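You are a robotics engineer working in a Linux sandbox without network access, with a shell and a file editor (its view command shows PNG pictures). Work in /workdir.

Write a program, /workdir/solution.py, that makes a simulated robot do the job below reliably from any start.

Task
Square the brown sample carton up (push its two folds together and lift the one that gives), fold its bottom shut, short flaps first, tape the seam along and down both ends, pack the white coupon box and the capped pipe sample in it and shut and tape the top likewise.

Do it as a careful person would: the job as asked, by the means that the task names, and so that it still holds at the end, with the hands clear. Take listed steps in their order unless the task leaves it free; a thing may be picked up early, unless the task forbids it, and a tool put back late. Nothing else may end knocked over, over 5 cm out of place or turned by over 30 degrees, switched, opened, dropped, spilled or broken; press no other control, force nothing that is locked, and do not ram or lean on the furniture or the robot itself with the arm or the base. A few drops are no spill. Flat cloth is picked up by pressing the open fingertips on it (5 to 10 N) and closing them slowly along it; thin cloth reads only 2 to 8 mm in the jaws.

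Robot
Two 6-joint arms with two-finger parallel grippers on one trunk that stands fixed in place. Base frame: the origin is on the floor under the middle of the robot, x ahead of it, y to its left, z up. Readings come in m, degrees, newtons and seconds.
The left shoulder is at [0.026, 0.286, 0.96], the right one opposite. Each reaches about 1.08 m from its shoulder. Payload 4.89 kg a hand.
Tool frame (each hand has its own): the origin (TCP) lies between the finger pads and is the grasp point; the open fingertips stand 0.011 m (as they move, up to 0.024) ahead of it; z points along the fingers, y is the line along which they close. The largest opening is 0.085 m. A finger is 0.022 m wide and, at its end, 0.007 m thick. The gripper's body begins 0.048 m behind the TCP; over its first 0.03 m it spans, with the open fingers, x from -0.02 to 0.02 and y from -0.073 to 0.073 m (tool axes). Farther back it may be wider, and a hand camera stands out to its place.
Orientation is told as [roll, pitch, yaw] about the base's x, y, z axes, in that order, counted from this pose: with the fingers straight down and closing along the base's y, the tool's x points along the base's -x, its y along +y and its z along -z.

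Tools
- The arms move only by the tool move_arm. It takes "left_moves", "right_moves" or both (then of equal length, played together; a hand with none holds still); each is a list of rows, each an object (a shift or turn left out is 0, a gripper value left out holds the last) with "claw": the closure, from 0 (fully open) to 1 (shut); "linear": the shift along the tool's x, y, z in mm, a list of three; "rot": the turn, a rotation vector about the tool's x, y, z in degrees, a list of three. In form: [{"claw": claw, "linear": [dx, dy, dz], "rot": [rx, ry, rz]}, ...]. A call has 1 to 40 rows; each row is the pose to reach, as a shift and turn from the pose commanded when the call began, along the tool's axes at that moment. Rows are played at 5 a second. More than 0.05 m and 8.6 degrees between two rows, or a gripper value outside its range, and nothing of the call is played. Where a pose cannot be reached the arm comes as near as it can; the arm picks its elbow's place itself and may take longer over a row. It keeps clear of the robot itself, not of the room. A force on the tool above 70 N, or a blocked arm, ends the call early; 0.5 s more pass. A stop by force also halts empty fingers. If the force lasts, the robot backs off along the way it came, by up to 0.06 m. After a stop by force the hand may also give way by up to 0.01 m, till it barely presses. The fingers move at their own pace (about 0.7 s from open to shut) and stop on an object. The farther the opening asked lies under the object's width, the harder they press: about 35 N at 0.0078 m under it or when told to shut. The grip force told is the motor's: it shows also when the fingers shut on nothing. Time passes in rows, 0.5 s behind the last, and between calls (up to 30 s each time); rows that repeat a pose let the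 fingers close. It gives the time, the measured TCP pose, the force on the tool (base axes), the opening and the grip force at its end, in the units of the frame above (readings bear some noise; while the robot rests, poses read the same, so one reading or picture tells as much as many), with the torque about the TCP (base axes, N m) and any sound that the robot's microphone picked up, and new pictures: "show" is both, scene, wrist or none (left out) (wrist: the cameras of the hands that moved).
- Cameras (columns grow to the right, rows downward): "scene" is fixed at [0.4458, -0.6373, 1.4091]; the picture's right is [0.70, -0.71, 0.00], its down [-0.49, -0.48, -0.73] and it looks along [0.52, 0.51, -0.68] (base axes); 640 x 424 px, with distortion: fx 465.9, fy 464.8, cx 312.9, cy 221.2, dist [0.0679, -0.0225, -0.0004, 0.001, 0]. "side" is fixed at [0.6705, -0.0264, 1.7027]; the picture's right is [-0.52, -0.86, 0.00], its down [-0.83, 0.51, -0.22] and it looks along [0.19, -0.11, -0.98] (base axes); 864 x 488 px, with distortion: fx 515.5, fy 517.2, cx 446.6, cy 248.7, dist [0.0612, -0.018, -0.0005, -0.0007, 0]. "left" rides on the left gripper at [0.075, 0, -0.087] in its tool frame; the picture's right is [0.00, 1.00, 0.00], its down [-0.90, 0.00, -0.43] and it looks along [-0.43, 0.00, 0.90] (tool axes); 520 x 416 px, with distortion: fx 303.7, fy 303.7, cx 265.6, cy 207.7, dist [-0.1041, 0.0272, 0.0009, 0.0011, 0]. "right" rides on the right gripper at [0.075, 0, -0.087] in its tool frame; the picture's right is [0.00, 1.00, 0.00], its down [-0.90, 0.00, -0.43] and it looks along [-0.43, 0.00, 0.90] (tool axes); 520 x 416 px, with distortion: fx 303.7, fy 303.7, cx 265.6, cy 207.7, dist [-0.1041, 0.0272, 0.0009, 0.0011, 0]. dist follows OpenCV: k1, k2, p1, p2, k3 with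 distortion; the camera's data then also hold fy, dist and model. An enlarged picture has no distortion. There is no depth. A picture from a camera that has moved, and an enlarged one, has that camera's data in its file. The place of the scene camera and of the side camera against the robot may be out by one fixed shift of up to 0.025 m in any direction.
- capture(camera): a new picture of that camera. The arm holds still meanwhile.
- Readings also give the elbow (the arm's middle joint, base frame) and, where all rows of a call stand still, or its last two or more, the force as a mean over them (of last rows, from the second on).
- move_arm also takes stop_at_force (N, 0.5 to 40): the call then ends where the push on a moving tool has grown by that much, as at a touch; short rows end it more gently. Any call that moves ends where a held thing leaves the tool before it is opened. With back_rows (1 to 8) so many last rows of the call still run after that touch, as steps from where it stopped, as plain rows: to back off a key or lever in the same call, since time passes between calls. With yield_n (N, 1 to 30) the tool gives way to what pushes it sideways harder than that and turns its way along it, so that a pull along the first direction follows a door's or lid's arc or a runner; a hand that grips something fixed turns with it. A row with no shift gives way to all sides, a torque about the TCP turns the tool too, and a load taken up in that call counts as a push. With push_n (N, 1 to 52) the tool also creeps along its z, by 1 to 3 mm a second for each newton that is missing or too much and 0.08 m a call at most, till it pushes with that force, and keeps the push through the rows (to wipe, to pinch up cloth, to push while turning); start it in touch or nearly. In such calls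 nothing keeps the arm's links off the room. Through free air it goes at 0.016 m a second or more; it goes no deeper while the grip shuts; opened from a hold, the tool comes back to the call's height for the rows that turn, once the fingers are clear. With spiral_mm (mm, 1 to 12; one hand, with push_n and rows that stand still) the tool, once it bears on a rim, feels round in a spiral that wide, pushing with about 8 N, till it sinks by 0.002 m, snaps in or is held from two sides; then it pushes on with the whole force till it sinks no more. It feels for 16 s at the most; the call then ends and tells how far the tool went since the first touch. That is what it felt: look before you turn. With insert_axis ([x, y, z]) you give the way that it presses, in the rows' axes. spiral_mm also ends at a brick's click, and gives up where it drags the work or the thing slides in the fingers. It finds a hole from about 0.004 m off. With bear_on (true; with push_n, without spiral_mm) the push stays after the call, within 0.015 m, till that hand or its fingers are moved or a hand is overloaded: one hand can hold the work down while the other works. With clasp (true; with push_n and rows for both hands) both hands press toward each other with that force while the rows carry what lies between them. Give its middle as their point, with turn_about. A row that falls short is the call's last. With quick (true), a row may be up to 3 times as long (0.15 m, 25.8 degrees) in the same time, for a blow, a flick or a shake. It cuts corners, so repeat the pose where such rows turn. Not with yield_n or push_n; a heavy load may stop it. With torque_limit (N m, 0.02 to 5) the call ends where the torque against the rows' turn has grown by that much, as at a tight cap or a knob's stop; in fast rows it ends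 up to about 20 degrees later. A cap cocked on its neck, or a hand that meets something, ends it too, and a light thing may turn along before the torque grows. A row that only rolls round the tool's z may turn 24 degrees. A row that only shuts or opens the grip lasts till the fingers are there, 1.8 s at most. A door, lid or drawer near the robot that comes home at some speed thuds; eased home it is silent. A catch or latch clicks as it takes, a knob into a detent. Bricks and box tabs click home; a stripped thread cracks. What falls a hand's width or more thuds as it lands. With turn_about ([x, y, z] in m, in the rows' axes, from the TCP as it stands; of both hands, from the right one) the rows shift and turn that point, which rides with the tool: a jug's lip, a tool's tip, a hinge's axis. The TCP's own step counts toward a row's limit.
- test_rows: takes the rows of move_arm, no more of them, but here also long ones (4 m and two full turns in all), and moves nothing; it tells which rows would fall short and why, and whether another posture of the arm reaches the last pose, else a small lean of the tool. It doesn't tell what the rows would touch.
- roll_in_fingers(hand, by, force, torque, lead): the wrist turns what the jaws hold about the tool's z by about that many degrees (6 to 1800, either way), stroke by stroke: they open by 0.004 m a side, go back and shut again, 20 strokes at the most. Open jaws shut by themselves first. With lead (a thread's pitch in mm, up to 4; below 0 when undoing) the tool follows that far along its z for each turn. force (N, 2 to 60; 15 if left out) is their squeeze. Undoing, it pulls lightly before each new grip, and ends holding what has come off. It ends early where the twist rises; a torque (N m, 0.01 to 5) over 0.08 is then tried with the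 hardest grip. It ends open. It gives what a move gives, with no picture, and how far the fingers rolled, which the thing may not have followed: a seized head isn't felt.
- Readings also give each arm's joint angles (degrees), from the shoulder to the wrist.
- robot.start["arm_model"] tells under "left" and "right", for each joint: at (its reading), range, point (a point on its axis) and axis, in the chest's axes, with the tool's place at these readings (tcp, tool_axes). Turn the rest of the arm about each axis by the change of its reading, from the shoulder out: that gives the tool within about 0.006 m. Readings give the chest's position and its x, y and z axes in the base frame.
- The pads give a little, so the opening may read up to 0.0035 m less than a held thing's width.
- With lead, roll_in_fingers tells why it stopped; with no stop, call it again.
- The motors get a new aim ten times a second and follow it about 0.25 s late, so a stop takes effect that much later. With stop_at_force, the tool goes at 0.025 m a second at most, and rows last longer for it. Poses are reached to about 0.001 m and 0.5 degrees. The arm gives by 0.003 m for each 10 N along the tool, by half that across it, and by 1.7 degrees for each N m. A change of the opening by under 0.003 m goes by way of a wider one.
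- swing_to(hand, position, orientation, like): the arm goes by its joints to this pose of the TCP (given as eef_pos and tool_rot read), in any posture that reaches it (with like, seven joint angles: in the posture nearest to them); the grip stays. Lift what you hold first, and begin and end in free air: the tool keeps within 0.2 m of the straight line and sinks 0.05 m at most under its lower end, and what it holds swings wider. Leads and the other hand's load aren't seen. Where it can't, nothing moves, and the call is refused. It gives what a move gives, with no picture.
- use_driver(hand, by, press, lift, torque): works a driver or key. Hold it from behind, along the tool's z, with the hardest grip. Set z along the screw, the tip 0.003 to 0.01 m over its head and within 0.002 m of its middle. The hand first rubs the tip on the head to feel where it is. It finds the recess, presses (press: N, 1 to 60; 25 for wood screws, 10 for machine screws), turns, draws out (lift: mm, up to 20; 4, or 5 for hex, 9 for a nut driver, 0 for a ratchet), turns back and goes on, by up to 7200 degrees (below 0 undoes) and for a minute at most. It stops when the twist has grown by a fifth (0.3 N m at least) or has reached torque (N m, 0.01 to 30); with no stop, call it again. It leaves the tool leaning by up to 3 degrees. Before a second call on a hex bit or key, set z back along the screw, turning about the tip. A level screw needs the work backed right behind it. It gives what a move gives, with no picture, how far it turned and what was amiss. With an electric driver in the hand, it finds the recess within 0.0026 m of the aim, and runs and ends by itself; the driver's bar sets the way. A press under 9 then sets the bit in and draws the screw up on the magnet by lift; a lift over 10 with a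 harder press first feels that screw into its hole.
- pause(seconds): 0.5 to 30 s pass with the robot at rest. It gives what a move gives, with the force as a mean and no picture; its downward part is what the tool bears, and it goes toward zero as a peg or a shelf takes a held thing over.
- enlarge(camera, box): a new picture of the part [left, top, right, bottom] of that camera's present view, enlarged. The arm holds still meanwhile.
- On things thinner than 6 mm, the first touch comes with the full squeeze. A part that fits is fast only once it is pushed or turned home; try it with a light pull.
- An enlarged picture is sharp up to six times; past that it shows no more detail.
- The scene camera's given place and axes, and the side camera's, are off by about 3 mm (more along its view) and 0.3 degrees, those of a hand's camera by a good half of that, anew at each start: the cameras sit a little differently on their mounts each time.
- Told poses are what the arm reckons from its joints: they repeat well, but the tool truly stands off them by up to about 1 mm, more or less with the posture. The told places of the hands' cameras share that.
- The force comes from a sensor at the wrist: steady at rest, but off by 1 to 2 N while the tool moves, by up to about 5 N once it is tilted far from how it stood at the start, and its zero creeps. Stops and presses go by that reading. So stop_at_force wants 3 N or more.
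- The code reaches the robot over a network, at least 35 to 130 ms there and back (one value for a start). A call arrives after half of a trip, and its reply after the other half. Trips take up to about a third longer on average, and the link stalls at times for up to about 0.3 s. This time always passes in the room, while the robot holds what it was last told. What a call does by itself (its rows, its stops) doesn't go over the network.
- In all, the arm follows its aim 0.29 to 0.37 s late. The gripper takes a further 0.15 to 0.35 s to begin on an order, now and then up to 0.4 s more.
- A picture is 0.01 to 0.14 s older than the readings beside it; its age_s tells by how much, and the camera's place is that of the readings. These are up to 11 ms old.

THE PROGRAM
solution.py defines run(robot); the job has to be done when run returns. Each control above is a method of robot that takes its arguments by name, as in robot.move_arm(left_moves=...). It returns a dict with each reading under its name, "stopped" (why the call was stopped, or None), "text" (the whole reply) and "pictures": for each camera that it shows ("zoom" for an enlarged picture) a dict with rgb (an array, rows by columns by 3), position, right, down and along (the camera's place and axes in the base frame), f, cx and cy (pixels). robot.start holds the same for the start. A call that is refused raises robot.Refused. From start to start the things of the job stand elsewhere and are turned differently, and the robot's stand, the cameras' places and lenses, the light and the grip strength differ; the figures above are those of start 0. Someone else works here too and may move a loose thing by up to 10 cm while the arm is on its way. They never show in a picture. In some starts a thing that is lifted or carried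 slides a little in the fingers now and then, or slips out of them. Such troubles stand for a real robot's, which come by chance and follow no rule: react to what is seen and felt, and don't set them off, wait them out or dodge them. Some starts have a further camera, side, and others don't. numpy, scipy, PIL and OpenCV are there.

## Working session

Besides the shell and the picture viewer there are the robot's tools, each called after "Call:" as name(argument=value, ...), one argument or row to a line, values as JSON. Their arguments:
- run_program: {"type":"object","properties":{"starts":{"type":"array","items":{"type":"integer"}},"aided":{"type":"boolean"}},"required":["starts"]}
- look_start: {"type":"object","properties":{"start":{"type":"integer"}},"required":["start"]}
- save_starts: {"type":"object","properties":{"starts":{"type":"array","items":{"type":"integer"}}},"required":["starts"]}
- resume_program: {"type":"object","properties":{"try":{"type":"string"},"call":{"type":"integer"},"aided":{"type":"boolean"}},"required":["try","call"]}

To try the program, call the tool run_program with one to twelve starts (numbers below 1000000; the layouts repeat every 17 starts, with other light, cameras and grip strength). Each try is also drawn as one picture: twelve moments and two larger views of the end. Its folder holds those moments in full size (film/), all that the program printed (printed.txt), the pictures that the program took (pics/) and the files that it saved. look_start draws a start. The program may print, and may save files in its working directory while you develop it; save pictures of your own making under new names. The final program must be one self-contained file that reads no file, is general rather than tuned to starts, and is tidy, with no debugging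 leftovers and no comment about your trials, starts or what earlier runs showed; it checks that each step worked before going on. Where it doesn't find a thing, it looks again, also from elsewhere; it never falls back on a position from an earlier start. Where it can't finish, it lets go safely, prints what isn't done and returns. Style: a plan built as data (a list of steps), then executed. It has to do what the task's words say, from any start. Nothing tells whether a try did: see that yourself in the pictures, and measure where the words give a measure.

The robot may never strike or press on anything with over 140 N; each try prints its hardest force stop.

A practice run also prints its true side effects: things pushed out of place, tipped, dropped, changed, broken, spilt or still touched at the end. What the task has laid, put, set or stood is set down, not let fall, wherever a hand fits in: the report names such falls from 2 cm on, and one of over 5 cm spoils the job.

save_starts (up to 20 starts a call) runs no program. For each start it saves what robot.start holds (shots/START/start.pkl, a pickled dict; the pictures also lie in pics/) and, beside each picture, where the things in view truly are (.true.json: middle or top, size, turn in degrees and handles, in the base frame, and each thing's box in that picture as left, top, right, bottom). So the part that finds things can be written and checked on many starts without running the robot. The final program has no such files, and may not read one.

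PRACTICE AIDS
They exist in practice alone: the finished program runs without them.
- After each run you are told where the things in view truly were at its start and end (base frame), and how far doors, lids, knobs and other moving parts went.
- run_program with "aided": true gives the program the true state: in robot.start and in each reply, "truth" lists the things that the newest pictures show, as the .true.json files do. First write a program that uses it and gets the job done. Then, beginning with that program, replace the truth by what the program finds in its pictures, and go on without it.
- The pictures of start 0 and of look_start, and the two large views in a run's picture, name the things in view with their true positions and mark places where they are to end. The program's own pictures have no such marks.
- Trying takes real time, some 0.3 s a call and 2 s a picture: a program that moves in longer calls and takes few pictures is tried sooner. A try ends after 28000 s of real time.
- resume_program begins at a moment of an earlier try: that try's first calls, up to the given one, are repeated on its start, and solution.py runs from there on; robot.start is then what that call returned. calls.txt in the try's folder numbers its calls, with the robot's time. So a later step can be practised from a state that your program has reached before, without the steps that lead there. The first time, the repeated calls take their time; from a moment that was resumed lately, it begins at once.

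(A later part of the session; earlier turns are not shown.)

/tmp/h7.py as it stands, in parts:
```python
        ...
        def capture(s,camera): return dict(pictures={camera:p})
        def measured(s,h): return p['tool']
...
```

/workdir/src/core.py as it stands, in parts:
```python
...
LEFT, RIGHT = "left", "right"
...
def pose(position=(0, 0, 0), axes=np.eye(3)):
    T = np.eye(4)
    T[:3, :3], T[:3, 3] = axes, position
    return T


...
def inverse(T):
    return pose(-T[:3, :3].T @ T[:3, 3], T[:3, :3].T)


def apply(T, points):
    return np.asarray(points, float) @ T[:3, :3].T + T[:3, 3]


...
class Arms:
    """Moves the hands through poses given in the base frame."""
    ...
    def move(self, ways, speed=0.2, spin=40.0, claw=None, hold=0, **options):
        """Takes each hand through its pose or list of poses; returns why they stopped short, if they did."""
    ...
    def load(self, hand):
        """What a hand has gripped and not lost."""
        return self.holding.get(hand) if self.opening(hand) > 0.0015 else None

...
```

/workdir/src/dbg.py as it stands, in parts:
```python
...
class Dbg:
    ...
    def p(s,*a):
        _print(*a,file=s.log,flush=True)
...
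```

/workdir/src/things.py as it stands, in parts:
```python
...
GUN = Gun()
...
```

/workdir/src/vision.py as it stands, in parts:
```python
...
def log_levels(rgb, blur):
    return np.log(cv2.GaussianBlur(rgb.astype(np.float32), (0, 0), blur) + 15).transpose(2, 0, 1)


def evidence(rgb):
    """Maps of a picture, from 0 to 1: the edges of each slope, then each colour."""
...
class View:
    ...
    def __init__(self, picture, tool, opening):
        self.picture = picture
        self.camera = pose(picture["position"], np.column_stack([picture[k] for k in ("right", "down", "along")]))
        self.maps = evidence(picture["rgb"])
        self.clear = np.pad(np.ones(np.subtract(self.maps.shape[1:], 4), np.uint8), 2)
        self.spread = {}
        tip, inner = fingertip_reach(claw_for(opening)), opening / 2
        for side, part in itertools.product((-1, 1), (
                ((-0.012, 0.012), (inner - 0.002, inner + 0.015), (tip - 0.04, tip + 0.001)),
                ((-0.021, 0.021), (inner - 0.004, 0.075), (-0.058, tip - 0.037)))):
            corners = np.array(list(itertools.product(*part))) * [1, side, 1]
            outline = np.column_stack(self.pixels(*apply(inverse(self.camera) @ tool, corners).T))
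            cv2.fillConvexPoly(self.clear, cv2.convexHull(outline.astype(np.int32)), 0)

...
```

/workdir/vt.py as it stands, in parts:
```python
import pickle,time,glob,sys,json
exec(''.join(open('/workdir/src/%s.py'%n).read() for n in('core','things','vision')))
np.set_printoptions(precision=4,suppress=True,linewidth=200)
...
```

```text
truly, at the end (base frame, m): brown sample carton middle [0.724, 0.025, 0.792], turned 1.0 degrees; white coupon box middle [0.725, -0.087, 0.763], turned 1.0 degrees; brown sample carton inside top [0.725, -0.052, 0.748], turned 1.0 degrees; capped pipe sample middle [0.724, -0.012, 0.765], turned 87.0 degrees; brown sample carton back top flap middle [0.73, -0.091, 0.843], turned to 90.1 degrees (shut 90.0, open 0.0); brown sample carton front top flap middle [0.725, -0.014, 0.843], turned to 90.3 degrees (shut 90.0, open 0.0); brown sample carton left top flap middle [0.654, -0.052, 0.839], turned to 90.3 degrees (shut 90.0, open 0.0); brown sample carton back wall middle [0.73, -0.129, 0.792], turned to 91.6 degrees (shut 90.0, open 0.0); brown sample carton right top flap middle [0.801, -0.052, 0.839], turned to 90.3 degrees (shut 90.0, open 0.0); brown sample carton left wall middle [0.616, -0.054, 0.792], turned to 88.4 degrees (shut 90.0, open 0.0)
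truly, parts that move: brown sample carton back bottom flap turns from 90 (shut) to 0 (open) degrees: 0 at the start, 0 to 90.3 on the way, 90 at the end; brown sample carton back wall turns from 90 (shut) to 0 (open) degrees: 178 at the start, 45 to 178 on the way, 91.6 at the end; brown sample carton front bottom flap turns from 90 (shut) to 0 (open) degrees: 0 at the start, 0 to 90.3 on the way, 90 at the end; brown sample carton left bottom flap turns from 90 (shut) to 0 (open) degrees: 0 at the start, -2.7 to 162.4 on the way, 89.7 at the end; brown sample carton back top flap turns from 90 (shut) to 0 (open) degrees: 0 at the start, 0 to 90.3 on the way, 90.1 at the end; brown sample carton left wall turns from 90 (shut) to 0 (open) degrees: 2 at the start, 2 to 135 on the way, 88.4 at the end; brown sample carton front top flap turns from 90 (shut) to 0 (open) degrees: 0 at the start, -0.2 to 90.3 on the way, 90.3 at the end; brown sample carton left top flap turns from 90 (shut) to 0 (open) degrees: 0 at the start, 0 to 166.4 on the way, 90.3 at the end
The carton is packed, shut and taped.

start 110: the program ran to its end; ended at 917 s after 417 calls; force stops 0; side effects: none; picture: runs/044_start110/film.png
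truly, at the start (base frame, m): brown sample carton middle [0.777, -0.087, 0.742], turned -112.0 degrees; white coupon box middle [0.692, 0.123, 0.756], turned -117.0 degrees; brown sample carton inside top [0.735, -0.071, 0.818], turned -112.0 degrees; capped pipe sample middle [0.913, 0.104, 0.762], turned 90.0 degrees; brown sample carton back wall middle [0.721, -0.226, 0.751], turned to 178.0 degrees (shut 90.0, open 0.0); brown sample carton back top flap middle [0.803, -0.259, 0.751], turned to 0.0 degrees (shut 90.0, open 0.0); brown sample carton right bottom flap middle [0.629, -0.227, 0.744], turned to -0.0 degrees (shut 90.0, open 0.0); brown sample carton back bottom flap middle [0.639, -0.193, 0.751], turned to 0.0 degrees (shut 90.0, open 0.0); red tape gun middle [0.839, -0.435, 0.769], turned 26.0 degrees; brown sample carton front top flap middle [0.859, -0.12, 0.742], turned to 0.0 degrees (shut 90.0, open 0.0); brown sample carton front bottom flap middle [0.694, -0.054, 0.742], turned to 0.0 degrees (shut 90.0, open 0.0); brown sample carton left wall middle [0.79, -0.055, 0.748], turned to 2.0 degrees (shut 90.0, open 0.0); brown sample carton left top flap middle [0.869, -0.086, 0.748], turned to 0.0 degrees (shut 90.0, open 0.0); brown sample carton left bottom flap middle [0.711, -0.023, 0.748], turned to 0.0 degrees (shut 90.0, open 0.0)
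truly, at the end (base frame, m): brown sample carton middle [0.724, 0.023, 0.792], turned 1.0 degrees; white coupon box middle [0.728, -0.093, 0.763], turned 1.0 degrees; brown sample carton inside top [0.725, -0.053, 0.748], turned 1.0 degrees; capped pipe sample middle [0.727, -0.015, 0.765], turned -70.0 degrees; brown sample carton back top flap middle [0.731, -0.092, 0.843], turned to 90.1 degrees (shut 90.0, open 0.0); brown sample carton front top flap middle [0.725, -0.015, 0.843], turned to 90.3 degrees (shut 90.0, open 0.0); brown sample carton left top flap middle [0.654, -0.053, 0.839], turned to 90.0 degrees (shut 90.0, open 0.0); brown sample carton back wall middle [0.732, -0.13, 0.792], turned to 92.2 degrees (shut 90.0, open 0.0); brown sample carton right top flap middle [0.802, -0.054, 0.839], turned to 90.2 degrees (shut 90.0, open 0.0); brown sample carton left wall middle [0.616, -0.055, 0.792], turned to 87.8 degrees (shut 90.0, open 0.0)
truly, parts that move: brown sample carton back wall turns from 90 (shut) to 0 (open) degrees: 178 at the start, 45 to 178 on the way, 92.2 at the end; brown sample carton back top flap turns from 90 (shut) to 0 (open) degrees: 0 at the start, 0 to 90.3 on the way, 90.1 at the end; brown sample carton right bottom flap turns from 90 (shut) to 0 (open) degrees: -0 at the start, -0.2 to 161.7 on the way, 89.7 at the end; brown sample carton back bottom flap turns from 90 (shut) to 0 (open) degrees: 0 at the start, 0 to 90.3 on the way, 90 at the end; brown sample carton front top flap turns from 90 (shut) to 0 (open) degrees: 0 at the start, -0.2 to 90.3 on the way, 90.3 at the end; brown sample carton front bottom flap turns from 90 (shut) to 0 (open) degrees: 0 at the start, -0.2 to 90.3 on the way, 90 at the end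; brown sample carton left wall turns from 90 (shut) to 0 (open) degrees: 2 at the start, 2 to 135 on the way, 87.8 at the end; brown sample carton left top flap turns from 90 (shut) to 0 (open) degrees: 0 at the start, 0 to 161.2 on the way, 90 at the end
The carton is packed, shut and taped.

start 111: the program ran to its end; ended at 966 s after 421 calls; force stops 0; side effects: none; picture: runs/044_start111/film.png
truly, at the start (base frame, m): brown sample carton middle [0.849, -0.163, 0.742], turned -103.0 degrees; white coupon box middle [0.785, 0.046, 0.756], turned -173.0 degrees; brown sample carton inside top [0.805, -0.153, 0.818], turned -103.0 degrees; capped pipe sample middle [0.803, 0.13, 0.762], turned -56.0 degrees; brown sample carton back bottom flap middle [0.729, -0.29, 0.751], turned to 0.0 degrees (shut 90.0, open 0.0); brown sample carton back wall middle [0.816, -0.309, 0.751], turned to 178.0 degrees (shut 90.0, open 0.0); brown sample carton front bottom flap middle [0.762, -0.144, 0.742], turned to 0.0 degrees (shut 90.0, open 0.0); brown sample carton back top flap middle [0.902, -0.329, 0.751], turned to 0.0 degrees (shut 90.0, open 0.0); brown sample carton left bottom flap middle [0.773, -0.11, 0.748], turned to 0.0 degrees (shut 90.0, open 0.0); red tape gun middle [0.808, -0.608, 0.769], turned 22.0 degrees; brown sample carton left wall middle [0.856, -0.129, 0.748], turned to 2.0 degrees (shut 90.0, open 0.0)
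truly, at the end (base frame, m): brown sample carton middle [0.726, 0.025, 0.792], turned 0.0 degrees; white coupon box middle [0.729, -0.088, 0.763], turned 1.0 degrees; brown sample carton inside top [0.727, -0.052, 0.748], turned 0.0 degrees; capped pipe sample middle [0.726, -0.01, 0.765], turned 147.0 degrees; brown sample carton back top flap middle [0.73, -0.09, 0.843], turned to 90.0 degrees (shut 90.0, open 0.0); brown sample carton front top flap middle [0.727, -0.013, 0.843], turned to 90.3 degrees (shut 90.0, open 0.0); brown sample carton left top flap middle [0.655, -0.052, 0.839], turned to 90.0 degrees (shut 90.0, open 0.0); brown sample carton back wall middle [0.731, -0.129, 0.792], turned to 91.3 degrees (shut 90.0, open 0.0); brown sample carton right top flap middle [0.802, -0.052, 0.839], turned to 90.2 degrees (shut 90.0, open 0.0); brown sample carton left wall middle [0.617, -0.053, 0.792], turned to 88.7 degrees (shut 90.0, open 0.0)
truly, parts that move: brown sample carton back bottom flap turns from 90 (shut) to 0 (open) degrees: 0 at the start, 0 to 90.4 on the way, 90 at the end; brown sample carton back wall turns from 90 (shut) to 0 (open) degrees: 178 at the start, 45 to 178 on the way, 91.3 at the end; brown sample carton front bottom flap turns from 90 (shut) to 0 (open) degrees: 0 at the start, -0.1 to 90.4 on the way, 90 at the end; brown sample carton back top flap turns from 90 (shut) to 0 (open) degrees: 0 at the start, 0 to 90.3 on the way, 90 at the end; brown sample carton left bottom flap turns from 90 (shut) to 0 (open) degrees: 0 at the start, -2.4 to 161.8 on the way, 89.7 at the end; brown sample carton left wall turns from 90 (shut) to 0 (open) degrees: 2 at the start, 2 to 135 on the way, 88.7 at the end; brown sample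 carton right bottom flap turns from 90 (shut) to 0 (open) degrees: -0 at the start, -0.5 to 164.9 on the way, 89.7 at the end; brown sample carton right wall turns from 90 (shut) to 0 (open) degrees: 2 at the start, 2 to 135 on the way, 88.7 at the end
The carton is packed, shut and taped.
```

```bash
cd /workdir; ls runs/044_start105 runs/044_start105/film; ls runs/044_start105/pics | tail -12; cat runs/044_start105/printed.txt | cut -c1-100 | head; sed -n '112,195p' runs/044_start105/calls.txt | cut -c1-140
```

```text
runs/044_start105:
calls.txt
film
film.png
pics
printed.txt
solution.py

runs/044_start105/film:
00_0s.png
01_29s.png
02_48s.png
03_72s.png
04_89s.png
05_117s.png
06_143s.png
07_188s.png
08_229s.png
09_285s.png
10_336s.png
11_401s.png
164_right.json
164_right.png
166_right.json
166_right.png
171_right.json
171_right.png
173_right.json
173_right.png
179_right.json
179_right.png
190_right.json
190_right.png
Trouble at 'slide the flat carton between the hands': the flat carton is not on the work spot
Trouble at 'tape the bottom': no tape was heard coming off the roll
Trouble at 'let go': a move ended early: the pose is out of reach
Trouble at 'let go': a move ended early: the pose is out of reach
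Trouble at 'let go': a move ended early: the pose is out of reach
Trouble at 'let go': a move ended early: the pose is out of reach
Not done: tape the bottom; leave the tape gun in its place after the bottom; tip the carton on its e
112 242.4 s move_arm
113 244.5 s move_arm
114 250.7 s move_arm
115 252.8 s move_arm
116 254.0 s move_arm
117 256.1 s move_arm
118 256.2 s capture
119 257.1 s capture
120 261.8 s move_arm
121 265.0 s move_arm
122 270.1 s move_arm
123 274.0 s move_arm
124 277.4 s move_arm
125 278.5 s move_arm
126 282.1 s move_arm
127 282.2 s capture
128 283.0 s capture
129 285.1 s move_arm
130 288.5 s move_arm
131 288.6 s capture
132 289.4 s capture
133 293.9 s move_arm
134 293.9 s capture
135 297.5 s move_arm
136 301.1 s move_arm
137 303.6 s move_arm
138 303.7 s capture
139 309.6 s move_arm
140 309.7 s capture
141 313.5 s move_arm
142 316.9 s move_arm
143 318.2 s move_arm
144 323.1 s move_arm
145 323.1 s capture
146 331.4 s move_arm
147 333.2 s move_arm
148 334.7 s move_arm
149 336.1 s move_arm
150 337.4 s move_arm
151 339.1 s move_arm
152 340.9 s move_arm
153 342.7 s move_arm
154 344.8 s move_arm
155 344.9 s capture
156 348.1 s move_arm
157 349.4 s move_arm
158 350.7 s move_arm
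159 352.5 s move_arm
160 354.2 s move_arm
161 356.0 s move_arm
162 357.7 s move_arm
163 359.5 s move_arm
164 363.5 s move_arm
165 364.8 s move_arm
166 366.3 s move_arm
167 368.1 s move_arm
168 369.8 s move_arm
169 371.6 s move_arm
170 373.3 s move_arm
171 375.1 s move_arm
172 377.4 s move_arm
173 378.6 s move_arm
174 379.7 s move_arm
175 382.5 s move_arm
176 386.0 s move_arm
177 388.5 s move_arm
178 389.5 s move_arm
179 390.4 s move_arm
180 391.8 s move_arm
181 392.9 s move_arm
182 393.8 s move_arm
183 394.8 s move_arm
184 396.1 s move_arm
185 397.1 s move_arm
186 398.0 s move_arm
187 399.0 s move_arm
188 400.3 s move_arm
189 401.3 s move_arm
```

View /workdir/runs/044_start105/film.png

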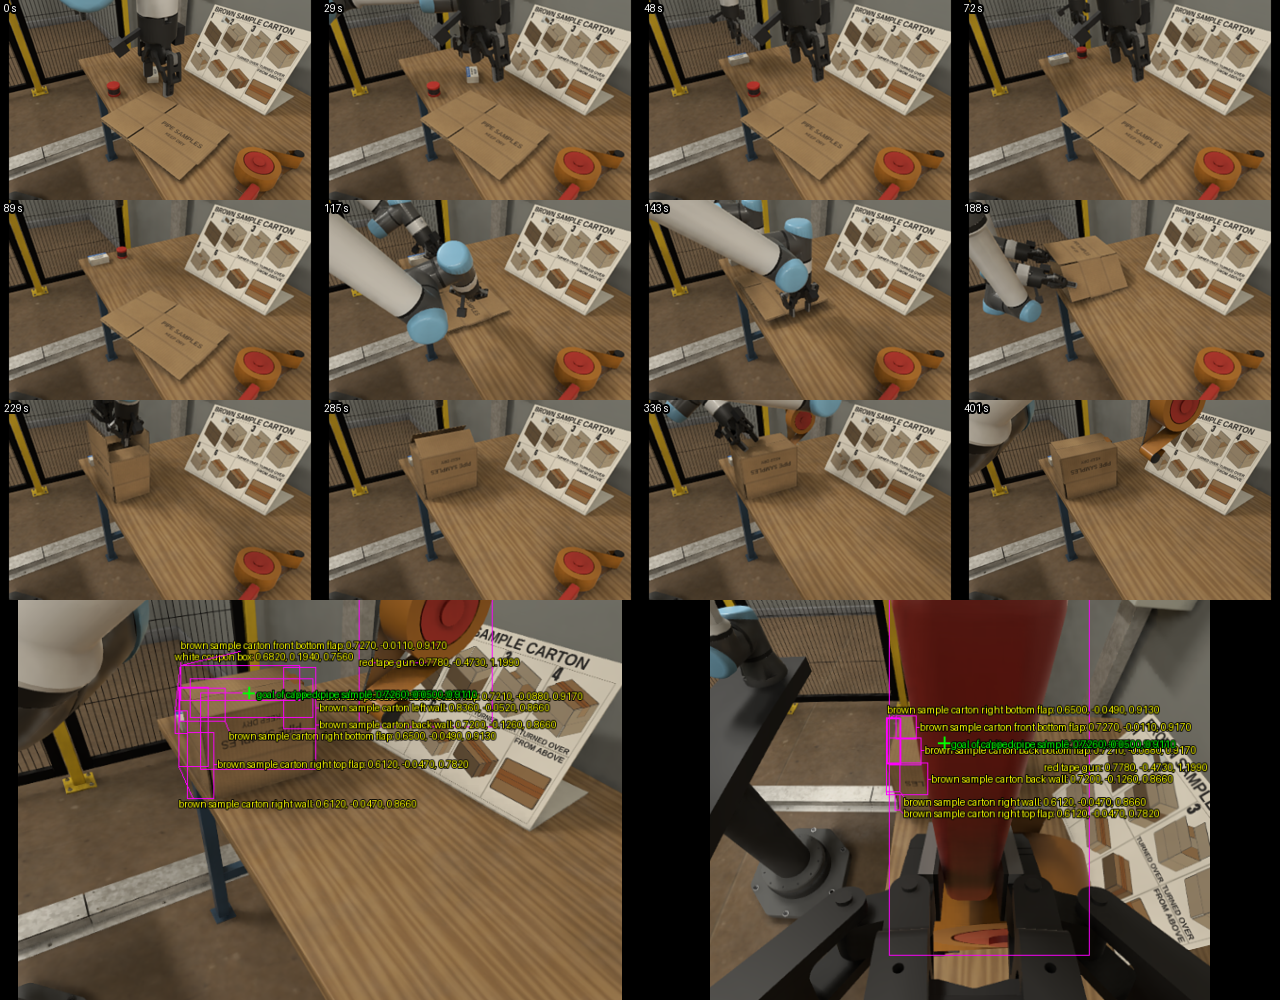

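```bash
cd /workdir; cat mk.sh; cat src/dbg.py | head -50; cat > exp/probe.py <<'E'
def run(robot):
    R=Dbg(robot); arms=Arms(R); np.set_printoptions(precision=1,suppress=True)
    def rep(tag):
        r=robot.capture(camera='right'); T=dict(R.truth)
        tr=r.get('truth'); 
        R.p(tag,'TCP',arms.measured(RIGHT)[:3,3]*1000)
        t=R.truth.get('red tape gun'); R.p(t)
        R.p(R.truth.get('brown sample carton inside top'))
    R.capture(camera='scene'); R.capture(camera='right'); rep('now')
    T0=arms.told[RIGHT]
    for dx in (0.004,0.008,0.012,0.004,-0.004,-0.012,-0.02,-0.03):
        arms.move({RIGHT:pose([dx,0,-0.002])@T0},speed=0.03,hold=2)
E
./mk.sh exp/probe.py
```

```text
#!/bin/bash
cd /workdir; cat src/core.py src/things.py src/vision.py src/eyes.py src/job.py src/dbg.py "$@" > solution.py; python3 -m py_compile solution.py

np.set_printoptions(precision=4, suppress=True, linewidth=200)
class Dbg:
    def __init__(s, robot):
        s.r=robot; s.start=robot.start; s.Refused=robot.Refused; s.n=0; s.truth={}; s.last=robot.start; s.upd(robot.start); s.log=open('log.txt','w')
    def upd(s,r):
        s.fresh={t['name'].replace('brown sample carton ',''):t for t in (r.get('truth') or [])} if not isinstance(r.get('truth'),dict) else {t['name'].replace('brown sample carton ',''):t for t in r['truth']['things']}
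        s.truth.update(s.fresh)
    def p(s,*a):
        _print(*a,file=s.log,flush=True)
    def state(s):
        o=[]
        for n,t in s.fresh.items():
            if 'flap' in n and abs(t['now'])>=1: o.append(''.join(w[0] for w in n.split()[:2])+'=%d'%round(t['now']))
        o.sort()
        w=[t['now'] if 'back' not in n else 180-t['now'] for n,t in s.fresh.items() if 'wall' in n]
        if w: o.insert(0,'W=%.1f'%w[0])
        c=s.fresh.get('brown sample carton')
        if c: o.append('C[%d,%d,%d] y%d t%d'%(*[round(v*1000) for v in c['centre']],c['yaw'],c['tilt']))
        return ' '.join(o)
    def __getattr__(s,name):
        f=getattr(s.r,name)
        def g(**k):
            r=f(**k); s.n+=1; s.upd(r)
            line='#%d %s'%(s.n,name if name!='move_arm' else '')
            if 'left_eef_pos' in r:
                s.last=r
                for h in ('left','right'):
                    if h+'_moves' in k or name!='move_arm' or np.linalg.norm(r[h+'_wrist_force'])>4:
                        line+=' %s%s F%s o%.1f'%(h[0].upper(),[round(v*1000) for v in r[h+'_eef_pos']],r[h+'_wrist_force'],r[h+'_opening']*1000)+(' g%d'%r[h+'_gripper_force'] if h+'_moves' in k and k[h+'_moves'][-1].get('claw')==1 else '')
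                line=line.replace(', ',',')
                extra=[l for l in r['text'].split('\n') if not l.startswith(('left_','right_','time_s','chest','left joints allow','right joints allow','stops so far'))]
                if extra: line+=' | '+' '.join(extra).replace('the force on the tool changed by as much as was asked; the commanded pose now lies on the row\'s line, as far along as the tool got','touch')[:300]
            if name not in('capture','enlarge'): s.p(line,s.state())
            return r
        return g
    def snap(s,tag,at=None,size=0.25,cams=('scene','side')):
        for c in cams:
            if c in('left','right') or at is None: im=s.capture(camera=c)['pictures'][c]['rgb']
            else:
                if not isinstance(s.__dict__.get('cam_'+c),dict):
                    s.__dict__['cam_'+c]=s.start.get('pictures',{}).get(c) or s.capture(camera=c)['pictures'][c]
                p=s.__dict__['cam_'+c]; d=np.asarray(at)-p['position']; z=d@p['along']
                u=p['cx']+p['f']*(d@p['right'])/z; v=p['cy']+p['f']*(d@p['down'])/z; r=p['f']*size/z*0.75
                H,W=p['rgb'].shape[:2]
                im=s.enlarge(camera=c,box=[int(max(0,u-r)),int(max(0,v-r)),int(min(W,u+r)),int(min(H,v+r))])['pictures']['zoom']['rgb']
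            cv2.imwrite('s%03d_%s_%s.png'%(s.n,tag,c),im[...,::-1])
        s.p('  snap',tag,'#%d'%s.n,s.state())
```

Call:
resume_program(
  try="044_start105",
  call=158,
  aided=true,
)

```text
start 105: the program crashed; ended at 351 s after 3 calls; force stops 0; side effects: sample carton back bottom is still touched; sample carton front bottom is still touched; tape gun is still touched; picture: runs/045_start105/film.png
truly, at the start (base frame, m): brown sample carton middle [0.701, -0.291, 0.742], turned -73.0 degrees; white coupon box middle [0.844, -0.059, 0.756], turned 67.0 degrees; brown sample carton inside top [0.658, -0.304, 0.818], turned -73.0 degrees; capped pipe sample middle [0.651, -0.096, 0.762], turned -170.0 degrees; brown sample carton back bottom flap middle [0.66, -0.461, 0.751], turned to 0.0 degrees (shut 90.0, open 0.0); brown sample carton right bottom flap middle [0.674, -0.493, 0.744], turned to -0.0 degrees (shut 90.0, open 0.0); brown sample carton back wall middle [0.745, -0.434, 0.751], turned to 178.0 degrees (shut 90.0, open 0.0); brown sample carton right wall middle [0.755, -0.468, 0.744], turned to 2.0 degrees (shut 90.0, open 0.0); brown sample carton front bottom flap middle [0.616, -0.317, 0.742], turned to 0.0 degrees (shut 90.0, open 0.0); brown sample carton back top flap middle [0.83, -0.408, 0.751], turned to 0.0 degrees (shut 90.0, open 0.0); brown sample carton left bottom flap middle [0.609, -0.283, 0.748], turned to 0.0 degrees (shut 90.0, open 0.0); brown sample carton right top flap middle [0.836, -0.443, 0.744], turned to -0.0 degrees (shut 90.0, open 0.0); brown sample carton left wall middle [0.69, -0.258, 0.748], turned to 2.0 degrees (shut 90.0, open 0.0); red tape gun middle [0.817, -0.669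, 0.769], turned 16.0 degrees; brown sample carton front top flap middle [0.785, -0.265, 0.742], turned to 0.0 degrees (shut 90.0, open 0.0); brown sample carton left top flap middle [0.771, -0.233, 0.748], turned to 0.0 degrees (shut 90.0, open 0.0)
truly, at the end (base frame, m): brown sample carton middle [0.728, 0.027, 0.866], turned 179.0 degrees; white coupon box middle [0.682, 0.194, 0.756], turned 0.0 degrees; brown sample carton inside top [0.726, -0.05, 0.911], turned 179.0 degrees; capped pipe sample middle [0.805, 0.195, 0.762], turned -162.0 degrees; brown sample carton right bottom flap middle [0.65, -0.049, 0.913], turned to 90.1 degrees (shut 90.0, open 0.0); brown sample carton back bottom flap middle [0.721, -0.089, 0.917], turned to 90.3 degrees (shut 90.0, open 0.0); brown sample carton front bottom flap middle [0.727, -0.011, 0.917], turned to 90.3 degrees (shut 90.0, open 0.0); red tape gun middle [0.858, -0.043, 1.078], turned 16.0 degrees; brown sample carton right wall middle [0.612, -0.048, 0.866], turned to 88.4 degrees (shut 90.0, open 0.0); brown sample carton back wall middle [0.72, -0.127, 0.866], turned to 91.6 degrees (shut 90.0, open 0.0); brown sample carton left bottom flap middle [0.798, -0.051, 0.913], turned to 90.0 degrees (shut 90.0, open 0.0); brown sample carton right top flap middle [0.612, -0.047, 0.781], turned to 0.0 degrees (shut 90.0, open 0.0); brown sample carton left wall middle [0.836, -0.053, 0.866], turned to 88.4 degrees (shut 90.0, open 0.0); brown sample carton back top flap middle [0.72, -0.126, 0.778], turned to 0.8 degrees (shut 90.0, open 0.0); brown sample carton front top flap middle [0.728, 0.026, 0.778], turned to 1.1 degrees (shut 90.0, open 0.0); brown sample carton left top flap middle [0.836, -0.053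, 0.781], turned to 0.0 degrees (shut 90.0, open 0.0)
truly, parts that move: brown sample carton back bottom flap turns from 90 (shut) to 0 (open) degrees: 0 at the start, 0 to 90.3 on the way, 90.3 at the end; brown sample carton right bottom flap turns from 90 (shut) to 0 (open) degrees: -0 at the start, -0 to 161 on the way, 90.1 at the end; brown sample carton back wall turns from 90 (shut) to 0 (open) degrees: 178 at the start, 45 to 178 on the way, 91.6 at the end; brown sample carton right wall turns from 90 (shut) to 0 (open) degrees: 2 at the start, 2 to 135 on the way, 88.4 at the end; brown sample carton front bottom flap turns from 90 (shut) to 0 (open) degrees: 0 at the start, 0 to 90.3 on the way, 90.3 at the end; brown sample carton back top flap turns from 90 (shut) to 0 (open) degrees: 0 at the start, -0.6 to 1.6 on the way, 0.8 at the end; brown sample carton left bottom flap turns from 90 (shut) to 0 (open) degrees: 0 at the start, -2 to 164.1 on the way, 90 at the end; brown sample carton right top flap turns from 90 (shut) to 0 (open) degrees: -0 at the start, -0 to -0 on the way, 0 at the end
Traceback (most recent call last):
  File "solution.py", line 1534, in run
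    R.capture(camera='scene'); R.capture(camera='right'); rep('now')
                                                          ~~~^^^^^^^
  File "solution.py", line 1531, in rep
    R.p(tag,'TCP',arms.measured(RIGHT)[:3,3]*1000)
    ~~~^^^^^^^^^^^^^^^^^^^^^^^^^^^^^^^^^^^^^^^^^^^
  File "solution.py", line 1487, in p
    _print(*a,file=s.log,flush=True)
    ^^^^^^
NameError: name '_print' is not defined. Did you mean: 'print'?
```

```bash
cd /workdir; sed -i '1i _print=print' exp/probe.py; sed -i 's/for dx in (0.004.*/for dy in (0,-0.003,-0.006,-0.009,-0.012):/; s/pose(\[dx,0,-0.002\])/pose([0,dy,0])/' exp/probe.py; ./mk.sh exp/probe.py; ls runs/044_start105/pics | tail -12 | tr '\n' ' '; cat runs/044_start105/pics/190_right.json | head -c 700
```

```text
164_right.json 164_right.png 166_right.json 166_right.png 171_right.json 171_right.png 173_right.json 173_right.png 179_right.json 179_right.png 190_right.json 190_right.png {"position": [0.8273, -0.0975, 1.2378], "right": [0.9907, -0.0157, 0.1356], "down": [0.0644, -0.8222, -0.5655], "along": [0.1203, 0.5689, -0.8135], "f": 303.7, "cx": 265.6, "cy": 207.7, "fy": 303.7, "dist": [-0.1041, 0.0272, 0.0009, 0.0011, 0], "model": "radial", "age_s": 0.016}
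```

Call:
resume_program(
  try="044_start105",
  call=158,
  aided=true,
)

```text
start 105: the program ran to its end; ended at 358 s after 8 calls; force stops 0; side effects: sample carton back bottom is still touched; sample carton front bottom is still touched; tape gun is still touched; picture: runs/046_start105/film.png
truly, at the start (base frame, m): brown sample carton middle [0.701, -0.291, 0.742], turned -73.0 degrees; white coupon box middle [0.844, -0.059, 0.756], turned 67.0 degrees; brown sample carton inside top [0.658, -0.304, 0.818], turned -73.0 degrees; capped pipe sample middle [0.651, -0.096, 0.762], turned -170.0 degrees; brown sample carton back bottom flap middle [0.66, -0.461, 0.751], turned to 0.0 degrees (shut 90.0, open 0.0); brown sample carton right bottom flap middle [0.674, -0.493, 0.744], turned to -0.0 degrees (shut 90.0, open 0.0); brown sample carton back wall middle [0.745, -0.434, 0.751], turned to 178.0 degrees (shut 90.0, open 0.0); brown sample carton right wall middle [0.755, -0.468, 0.744], turned to 2.0 degrees (shut 90.0, open 0.0); brown sample carton front bottom flap middle [0.616, -0.317, 0.742], turned to 0.0 degrees (shut 90.0, open 0.0); brown sample carton back top flap middle [0.83, -0.408, 0.751], turned to 0.0 degrees (shut 90.0, open 0.0); brown sample carton left bottom flap middle [0.609, -0.283, 0.748], turned to 0.0 degrees (shut 90.0, open 0.0); brown sample carton right top flap middle [0.836, -0.443, 0.744], turned to -0.0 degrees (shut 90.0, open 0.0); brown sample carton left wall middle [0.69, -0.258, 0.748], turned to 2.0 degrees (shut 90.0, open 0.0); red tape gun middle [0.817, -0.669, 0.769], turned 16.0 degrees; brown sample carton front top flap middle [0.785, -0.265, 0.742], turned to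 0.0 degrees (shut 90.0, open 0.0); brown sample carton left top flap middle [0.771, -0.233, 0.748], turned to 0.0 degrees (shut 90.0, open 0.0)
truly, at the end (base frame, m): brown sample carton middle [0.728, 0.027, 0.866], turned 179.0 degrees; white coupon box middle [0.682, 0.194, 0.756], turned 0.0 degrees; brown sample carton inside top [0.726, -0.05, 0.911], turned 179.0 degrees; capped pipe sample middle [0.805, 0.195, 0.762], turned -162.0 degrees; brown sample carton right bottom flap middle [0.65, -0.049, 0.913], turned to 90.3 degrees (shut 90.0, open 0.0); brown sample carton back bottom flap middle [0.721, -0.089, 0.917], turned to 90.3 degrees (shut 90.0, open 0.0); brown sample carton front bottom flap middle [0.727, -0.011, 0.917], turned to 90.3 degrees (shut 90.0, open 0.0); red tape gun middle [0.86, -0.054, 1.078], turned 17.0 degrees; brown sample carton right wall middle [0.612, -0.048, 0.866], turned to 88.4 degrees (shut 90.0, open 0.0); brown sample carton back wall middle [0.72, -0.127, 0.866], turned to 91.6 degrees (shut 90.0, open 0.0); brown sample carton left bottom flap middle [0.798, -0.051, 0.913], turned to 90.3 degrees (shut 90.0, open 0.0); brown sample carton right top flap middle [0.612, -0.047, 0.781], turned to 0.0 degrees (shut 90.0, open 0.0); brown sample carton left wall middle [0.836, -0.053, 0.866], turned to 88.4 degrees (shut 90.0, open 0.0); brown sample carton back top flap middle [0.72, -0.126, 0.778], turned to 0.9 degrees (shut 90.0, open 0.0); brown sample carton front top flap middle [0.728, 0.026, 0.778], turned to 1.1 degrees (shut 90.0, open 0.0); brown sample carton left top flap middle [0.836, -0.053, 0.781], turned to 0.0 degrees (shut 90.0, open 0.0)
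truly, parts that move: brown sample carton back bottom flap turns from 90 (shut) to 0 (open) degrees: 0 at the start, 0 to 90.3 on the way, 90.3 at the end; brown sample carton right bottom flap turns from 90 (shut) to 0 (open) degrees: -0 at the start, -0 to 90.3 on the way, 90.3 at the end; brown sample carton back wall turns from 90 (shut) to 0 (open) degrees: 178 at the start, 91.6 to 178 on the way, 91.6 at the end; brown sample carton right wall turns from 90 (shut) to 0 (open) degrees: 2 at the start, 2 to 88.4 on the way, 88.4 at the end; brown sample carton front bottom flap turns from 90 (shut) to 0 (open) degrees: 0 at the start, 0 to 90.3 on the way, 90.3 at the end; brown sample carton back top flap turns from 90 (shut) to 0 (open) degrees: 0 at the start, 0 to 0.9 on the way, 0.9 at the end; brown sample carton left bottom flap turns from 90 (shut) to 0 (open) degrees: 0 at the start, 0 to 90.3 on the way, 90.3 at the end; brown sample carton right top flap turns from 90 (shut) to 0 (open) degrees: -0 at the start, -0 to -0 on the way, 0 at the end
```

```bash
cd /workdir; cut -c1-400 runs/046_start105/log.txt; python3 - <<'E'
import cv2,numpy as np
ims=[cv2.imread('/workdir/runs/044_start105/pics/%d_right.png'%k) for k in (171,173,179,190)]
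cv2.imwrite('/workdir/v/b.png',np.vstack([np.hstack(ims[:2]),np.hstack(ims[2:])]))
E
```

```text
now TCP [ 832.5  -58.7 1128.3]
{'name': 'red tape gun', 'centre': [0.858, -0.043, 1.078], 'size': [0.307, 0.125, 0.058], 'yaw': 16.0, 'tilt': 93, 'foot_top_z': [0.916, 1.241], 'handles': [[0.827, -0.047, 1.168]]}
None
#3  L[676,-50,933] F[0.1,-0.5,23.7] o86.7 R[832,-59,1128] F[1.1,-1.5,0.4] o22.1 W=88.4 bb=90 fb=90 ft=1 lb=90 rb=90 C[728,27,866] y179 t90
#4  L[676,-50,933] F[0.0,-0.8,23.7] o86.7 R[833,-61,1128] F[0.7,-0.2,0.1] o22.1 W=88.4 bb=90 fb=90 ft=1 lb=90 rb=90 C[728,27,866] y179 t90
#5  L[676,-50,933] F[0.1,-0.7,23.9] o86.7 R[833,-64,1128] F[1.4,-0.3,0.5] o22.1 W=88.4 bb=90 fb=90 ft=1 lb=90 rb=90 C[728,27,866] y179 t90
#6  L[676,-50,933] F[0.0,-1.1,23.7] o86.7 R[833,-67,1128] F[1.4,-0.4,0.0] o22.1 W=88.4 bb=90 fb=90 ft=1 lb=90 rb=90 C[728,27,866] y179 t90
#7  L[676,-50,933] F[0.1,-0.8,23.8] o86.7 R[834,-70,1128] F[1.7,-0.7,-0.4] o22.1 W=88.4 bb=90 fb=90 ft=1 lb=90 rb=90 C[728,27,866] y179 t90
```

View /workdir/v/b.png

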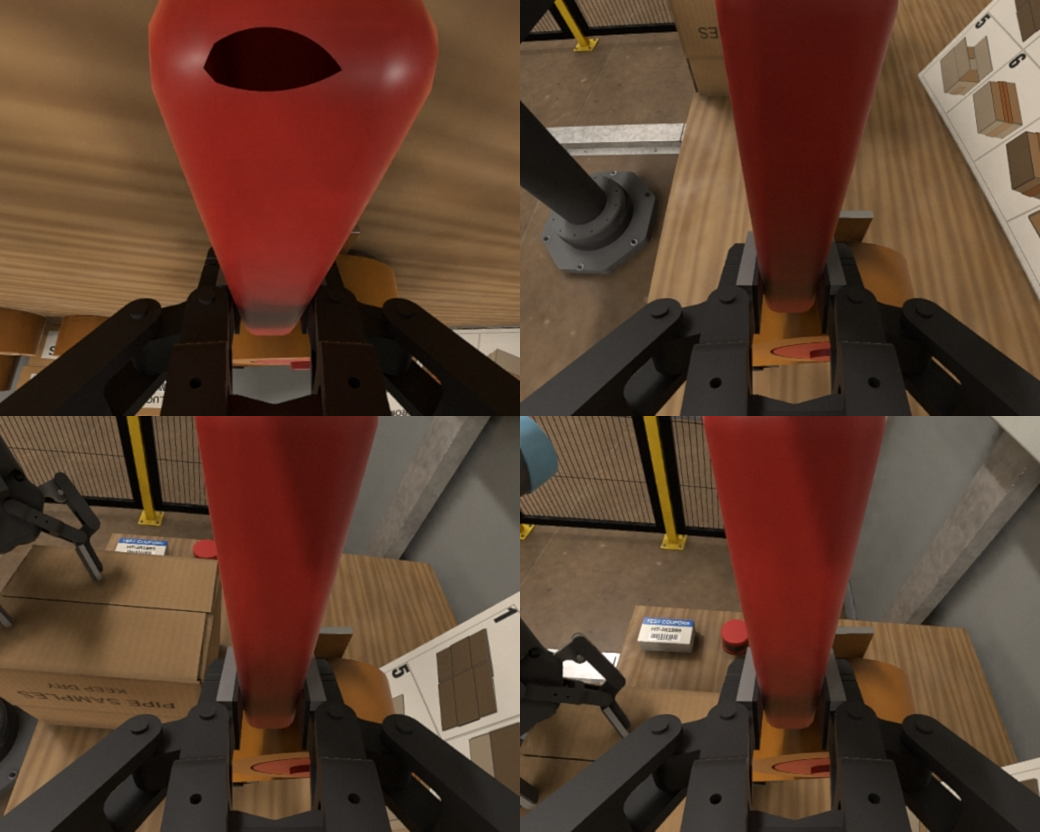

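```bash
cd /workdir; cat > /tmp/h9.py <<'E'
import pickle,numpy as np
exec(''.join(open('/workdir/src/%s.py'%n).read() for n in('core','things','vision','eyes')).replace('self.maps = evidence(picture["rgb"])','self.maps=np.zeros((1,416,520))'))
np.set_printoptions(precision=1,suppress=True,linewidth=200)
def err(g):
    G=g@inverse(p['tool']); h,c=apply(G,t['handles'][0]),apply(G,t['centre']); return np.array([h[0]*1000,h[2]*1000-32,(h+(c-h)*2.52)[2]*1000-29])
ims=[]; rows=[]
for n,p,t in pickle.load(open('/tmp/held.pkl','rb')):
    if n[:3] not in('039','040','042'): continue
    r,g,b=log_levels(p['rgb'],1); o=((r-b)[300:410,245:290])
    prof=np.median(o,axis=1); on=np.nonzero((o>1.15).mean(axis=1)>.3)[0]; v=300+on.max() if len(on) else 0
    if p['tool'][2,3]<.79: v0=v; e0=err(GUN.grasp)
    rows.append((v,v-v0,*err(GUN.grasp),*(err(GUN.grasp)-e0)))
    im=p['rgb'][290:416,215:325,::-1].copy(); cv2.line(im,(0,v-290),(12,v-290),(0,255,0)); cv2.putText(im,n.replace('_start',':'),(0,10),0,.35,(0,255,255)); cv2.putText(im,'%d %d'%tuple(err(GUN.grasp)[1:]),(0,120),0,.4,(0,255,255)); ims.append(im)
A=np.array(rows); 
for name,Xs,y in(('abs',A[:,[0]],A[:,4]),('rel',A[:,[1]],A[:,7]),('rel+h',A[:,[1,6]],A[:,7])):
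    M=np.c_[Xs,np.ones(len(A))]; c=np.linalg.lstsq(M,y,rcond=None)[0]; res=y-M@c; print(name,c.round(2).tolist(),res.std(),np.percentile(abs(res),[50,90,100]))
o=list(np.argsort(-abs(res))[:20])+list(range(0,len(ims),6))[:40]
ims=[ims[i] for i in o]; c=10; ims+=[ims[0]*0]*(-len(ims)%c)
cv2.imwrite('/workdir/v/b.png',np.vstack([np.hstack(ims[i:i+c]) for i in range(0,len(ims),c)]))
E
python3 /tmp/h9.py
```

```text
abs [0.0, -5.7] 5.910161323302244 [ 5.   8.8 16.3]
rel [0.0, -5.44] 5.830896062599819 [ 5.4  8.7 15.6]
rel+h [-0.0, -1.54, -3.55] 3.820372600846483 [ 3.5  5.2 13.9]
```

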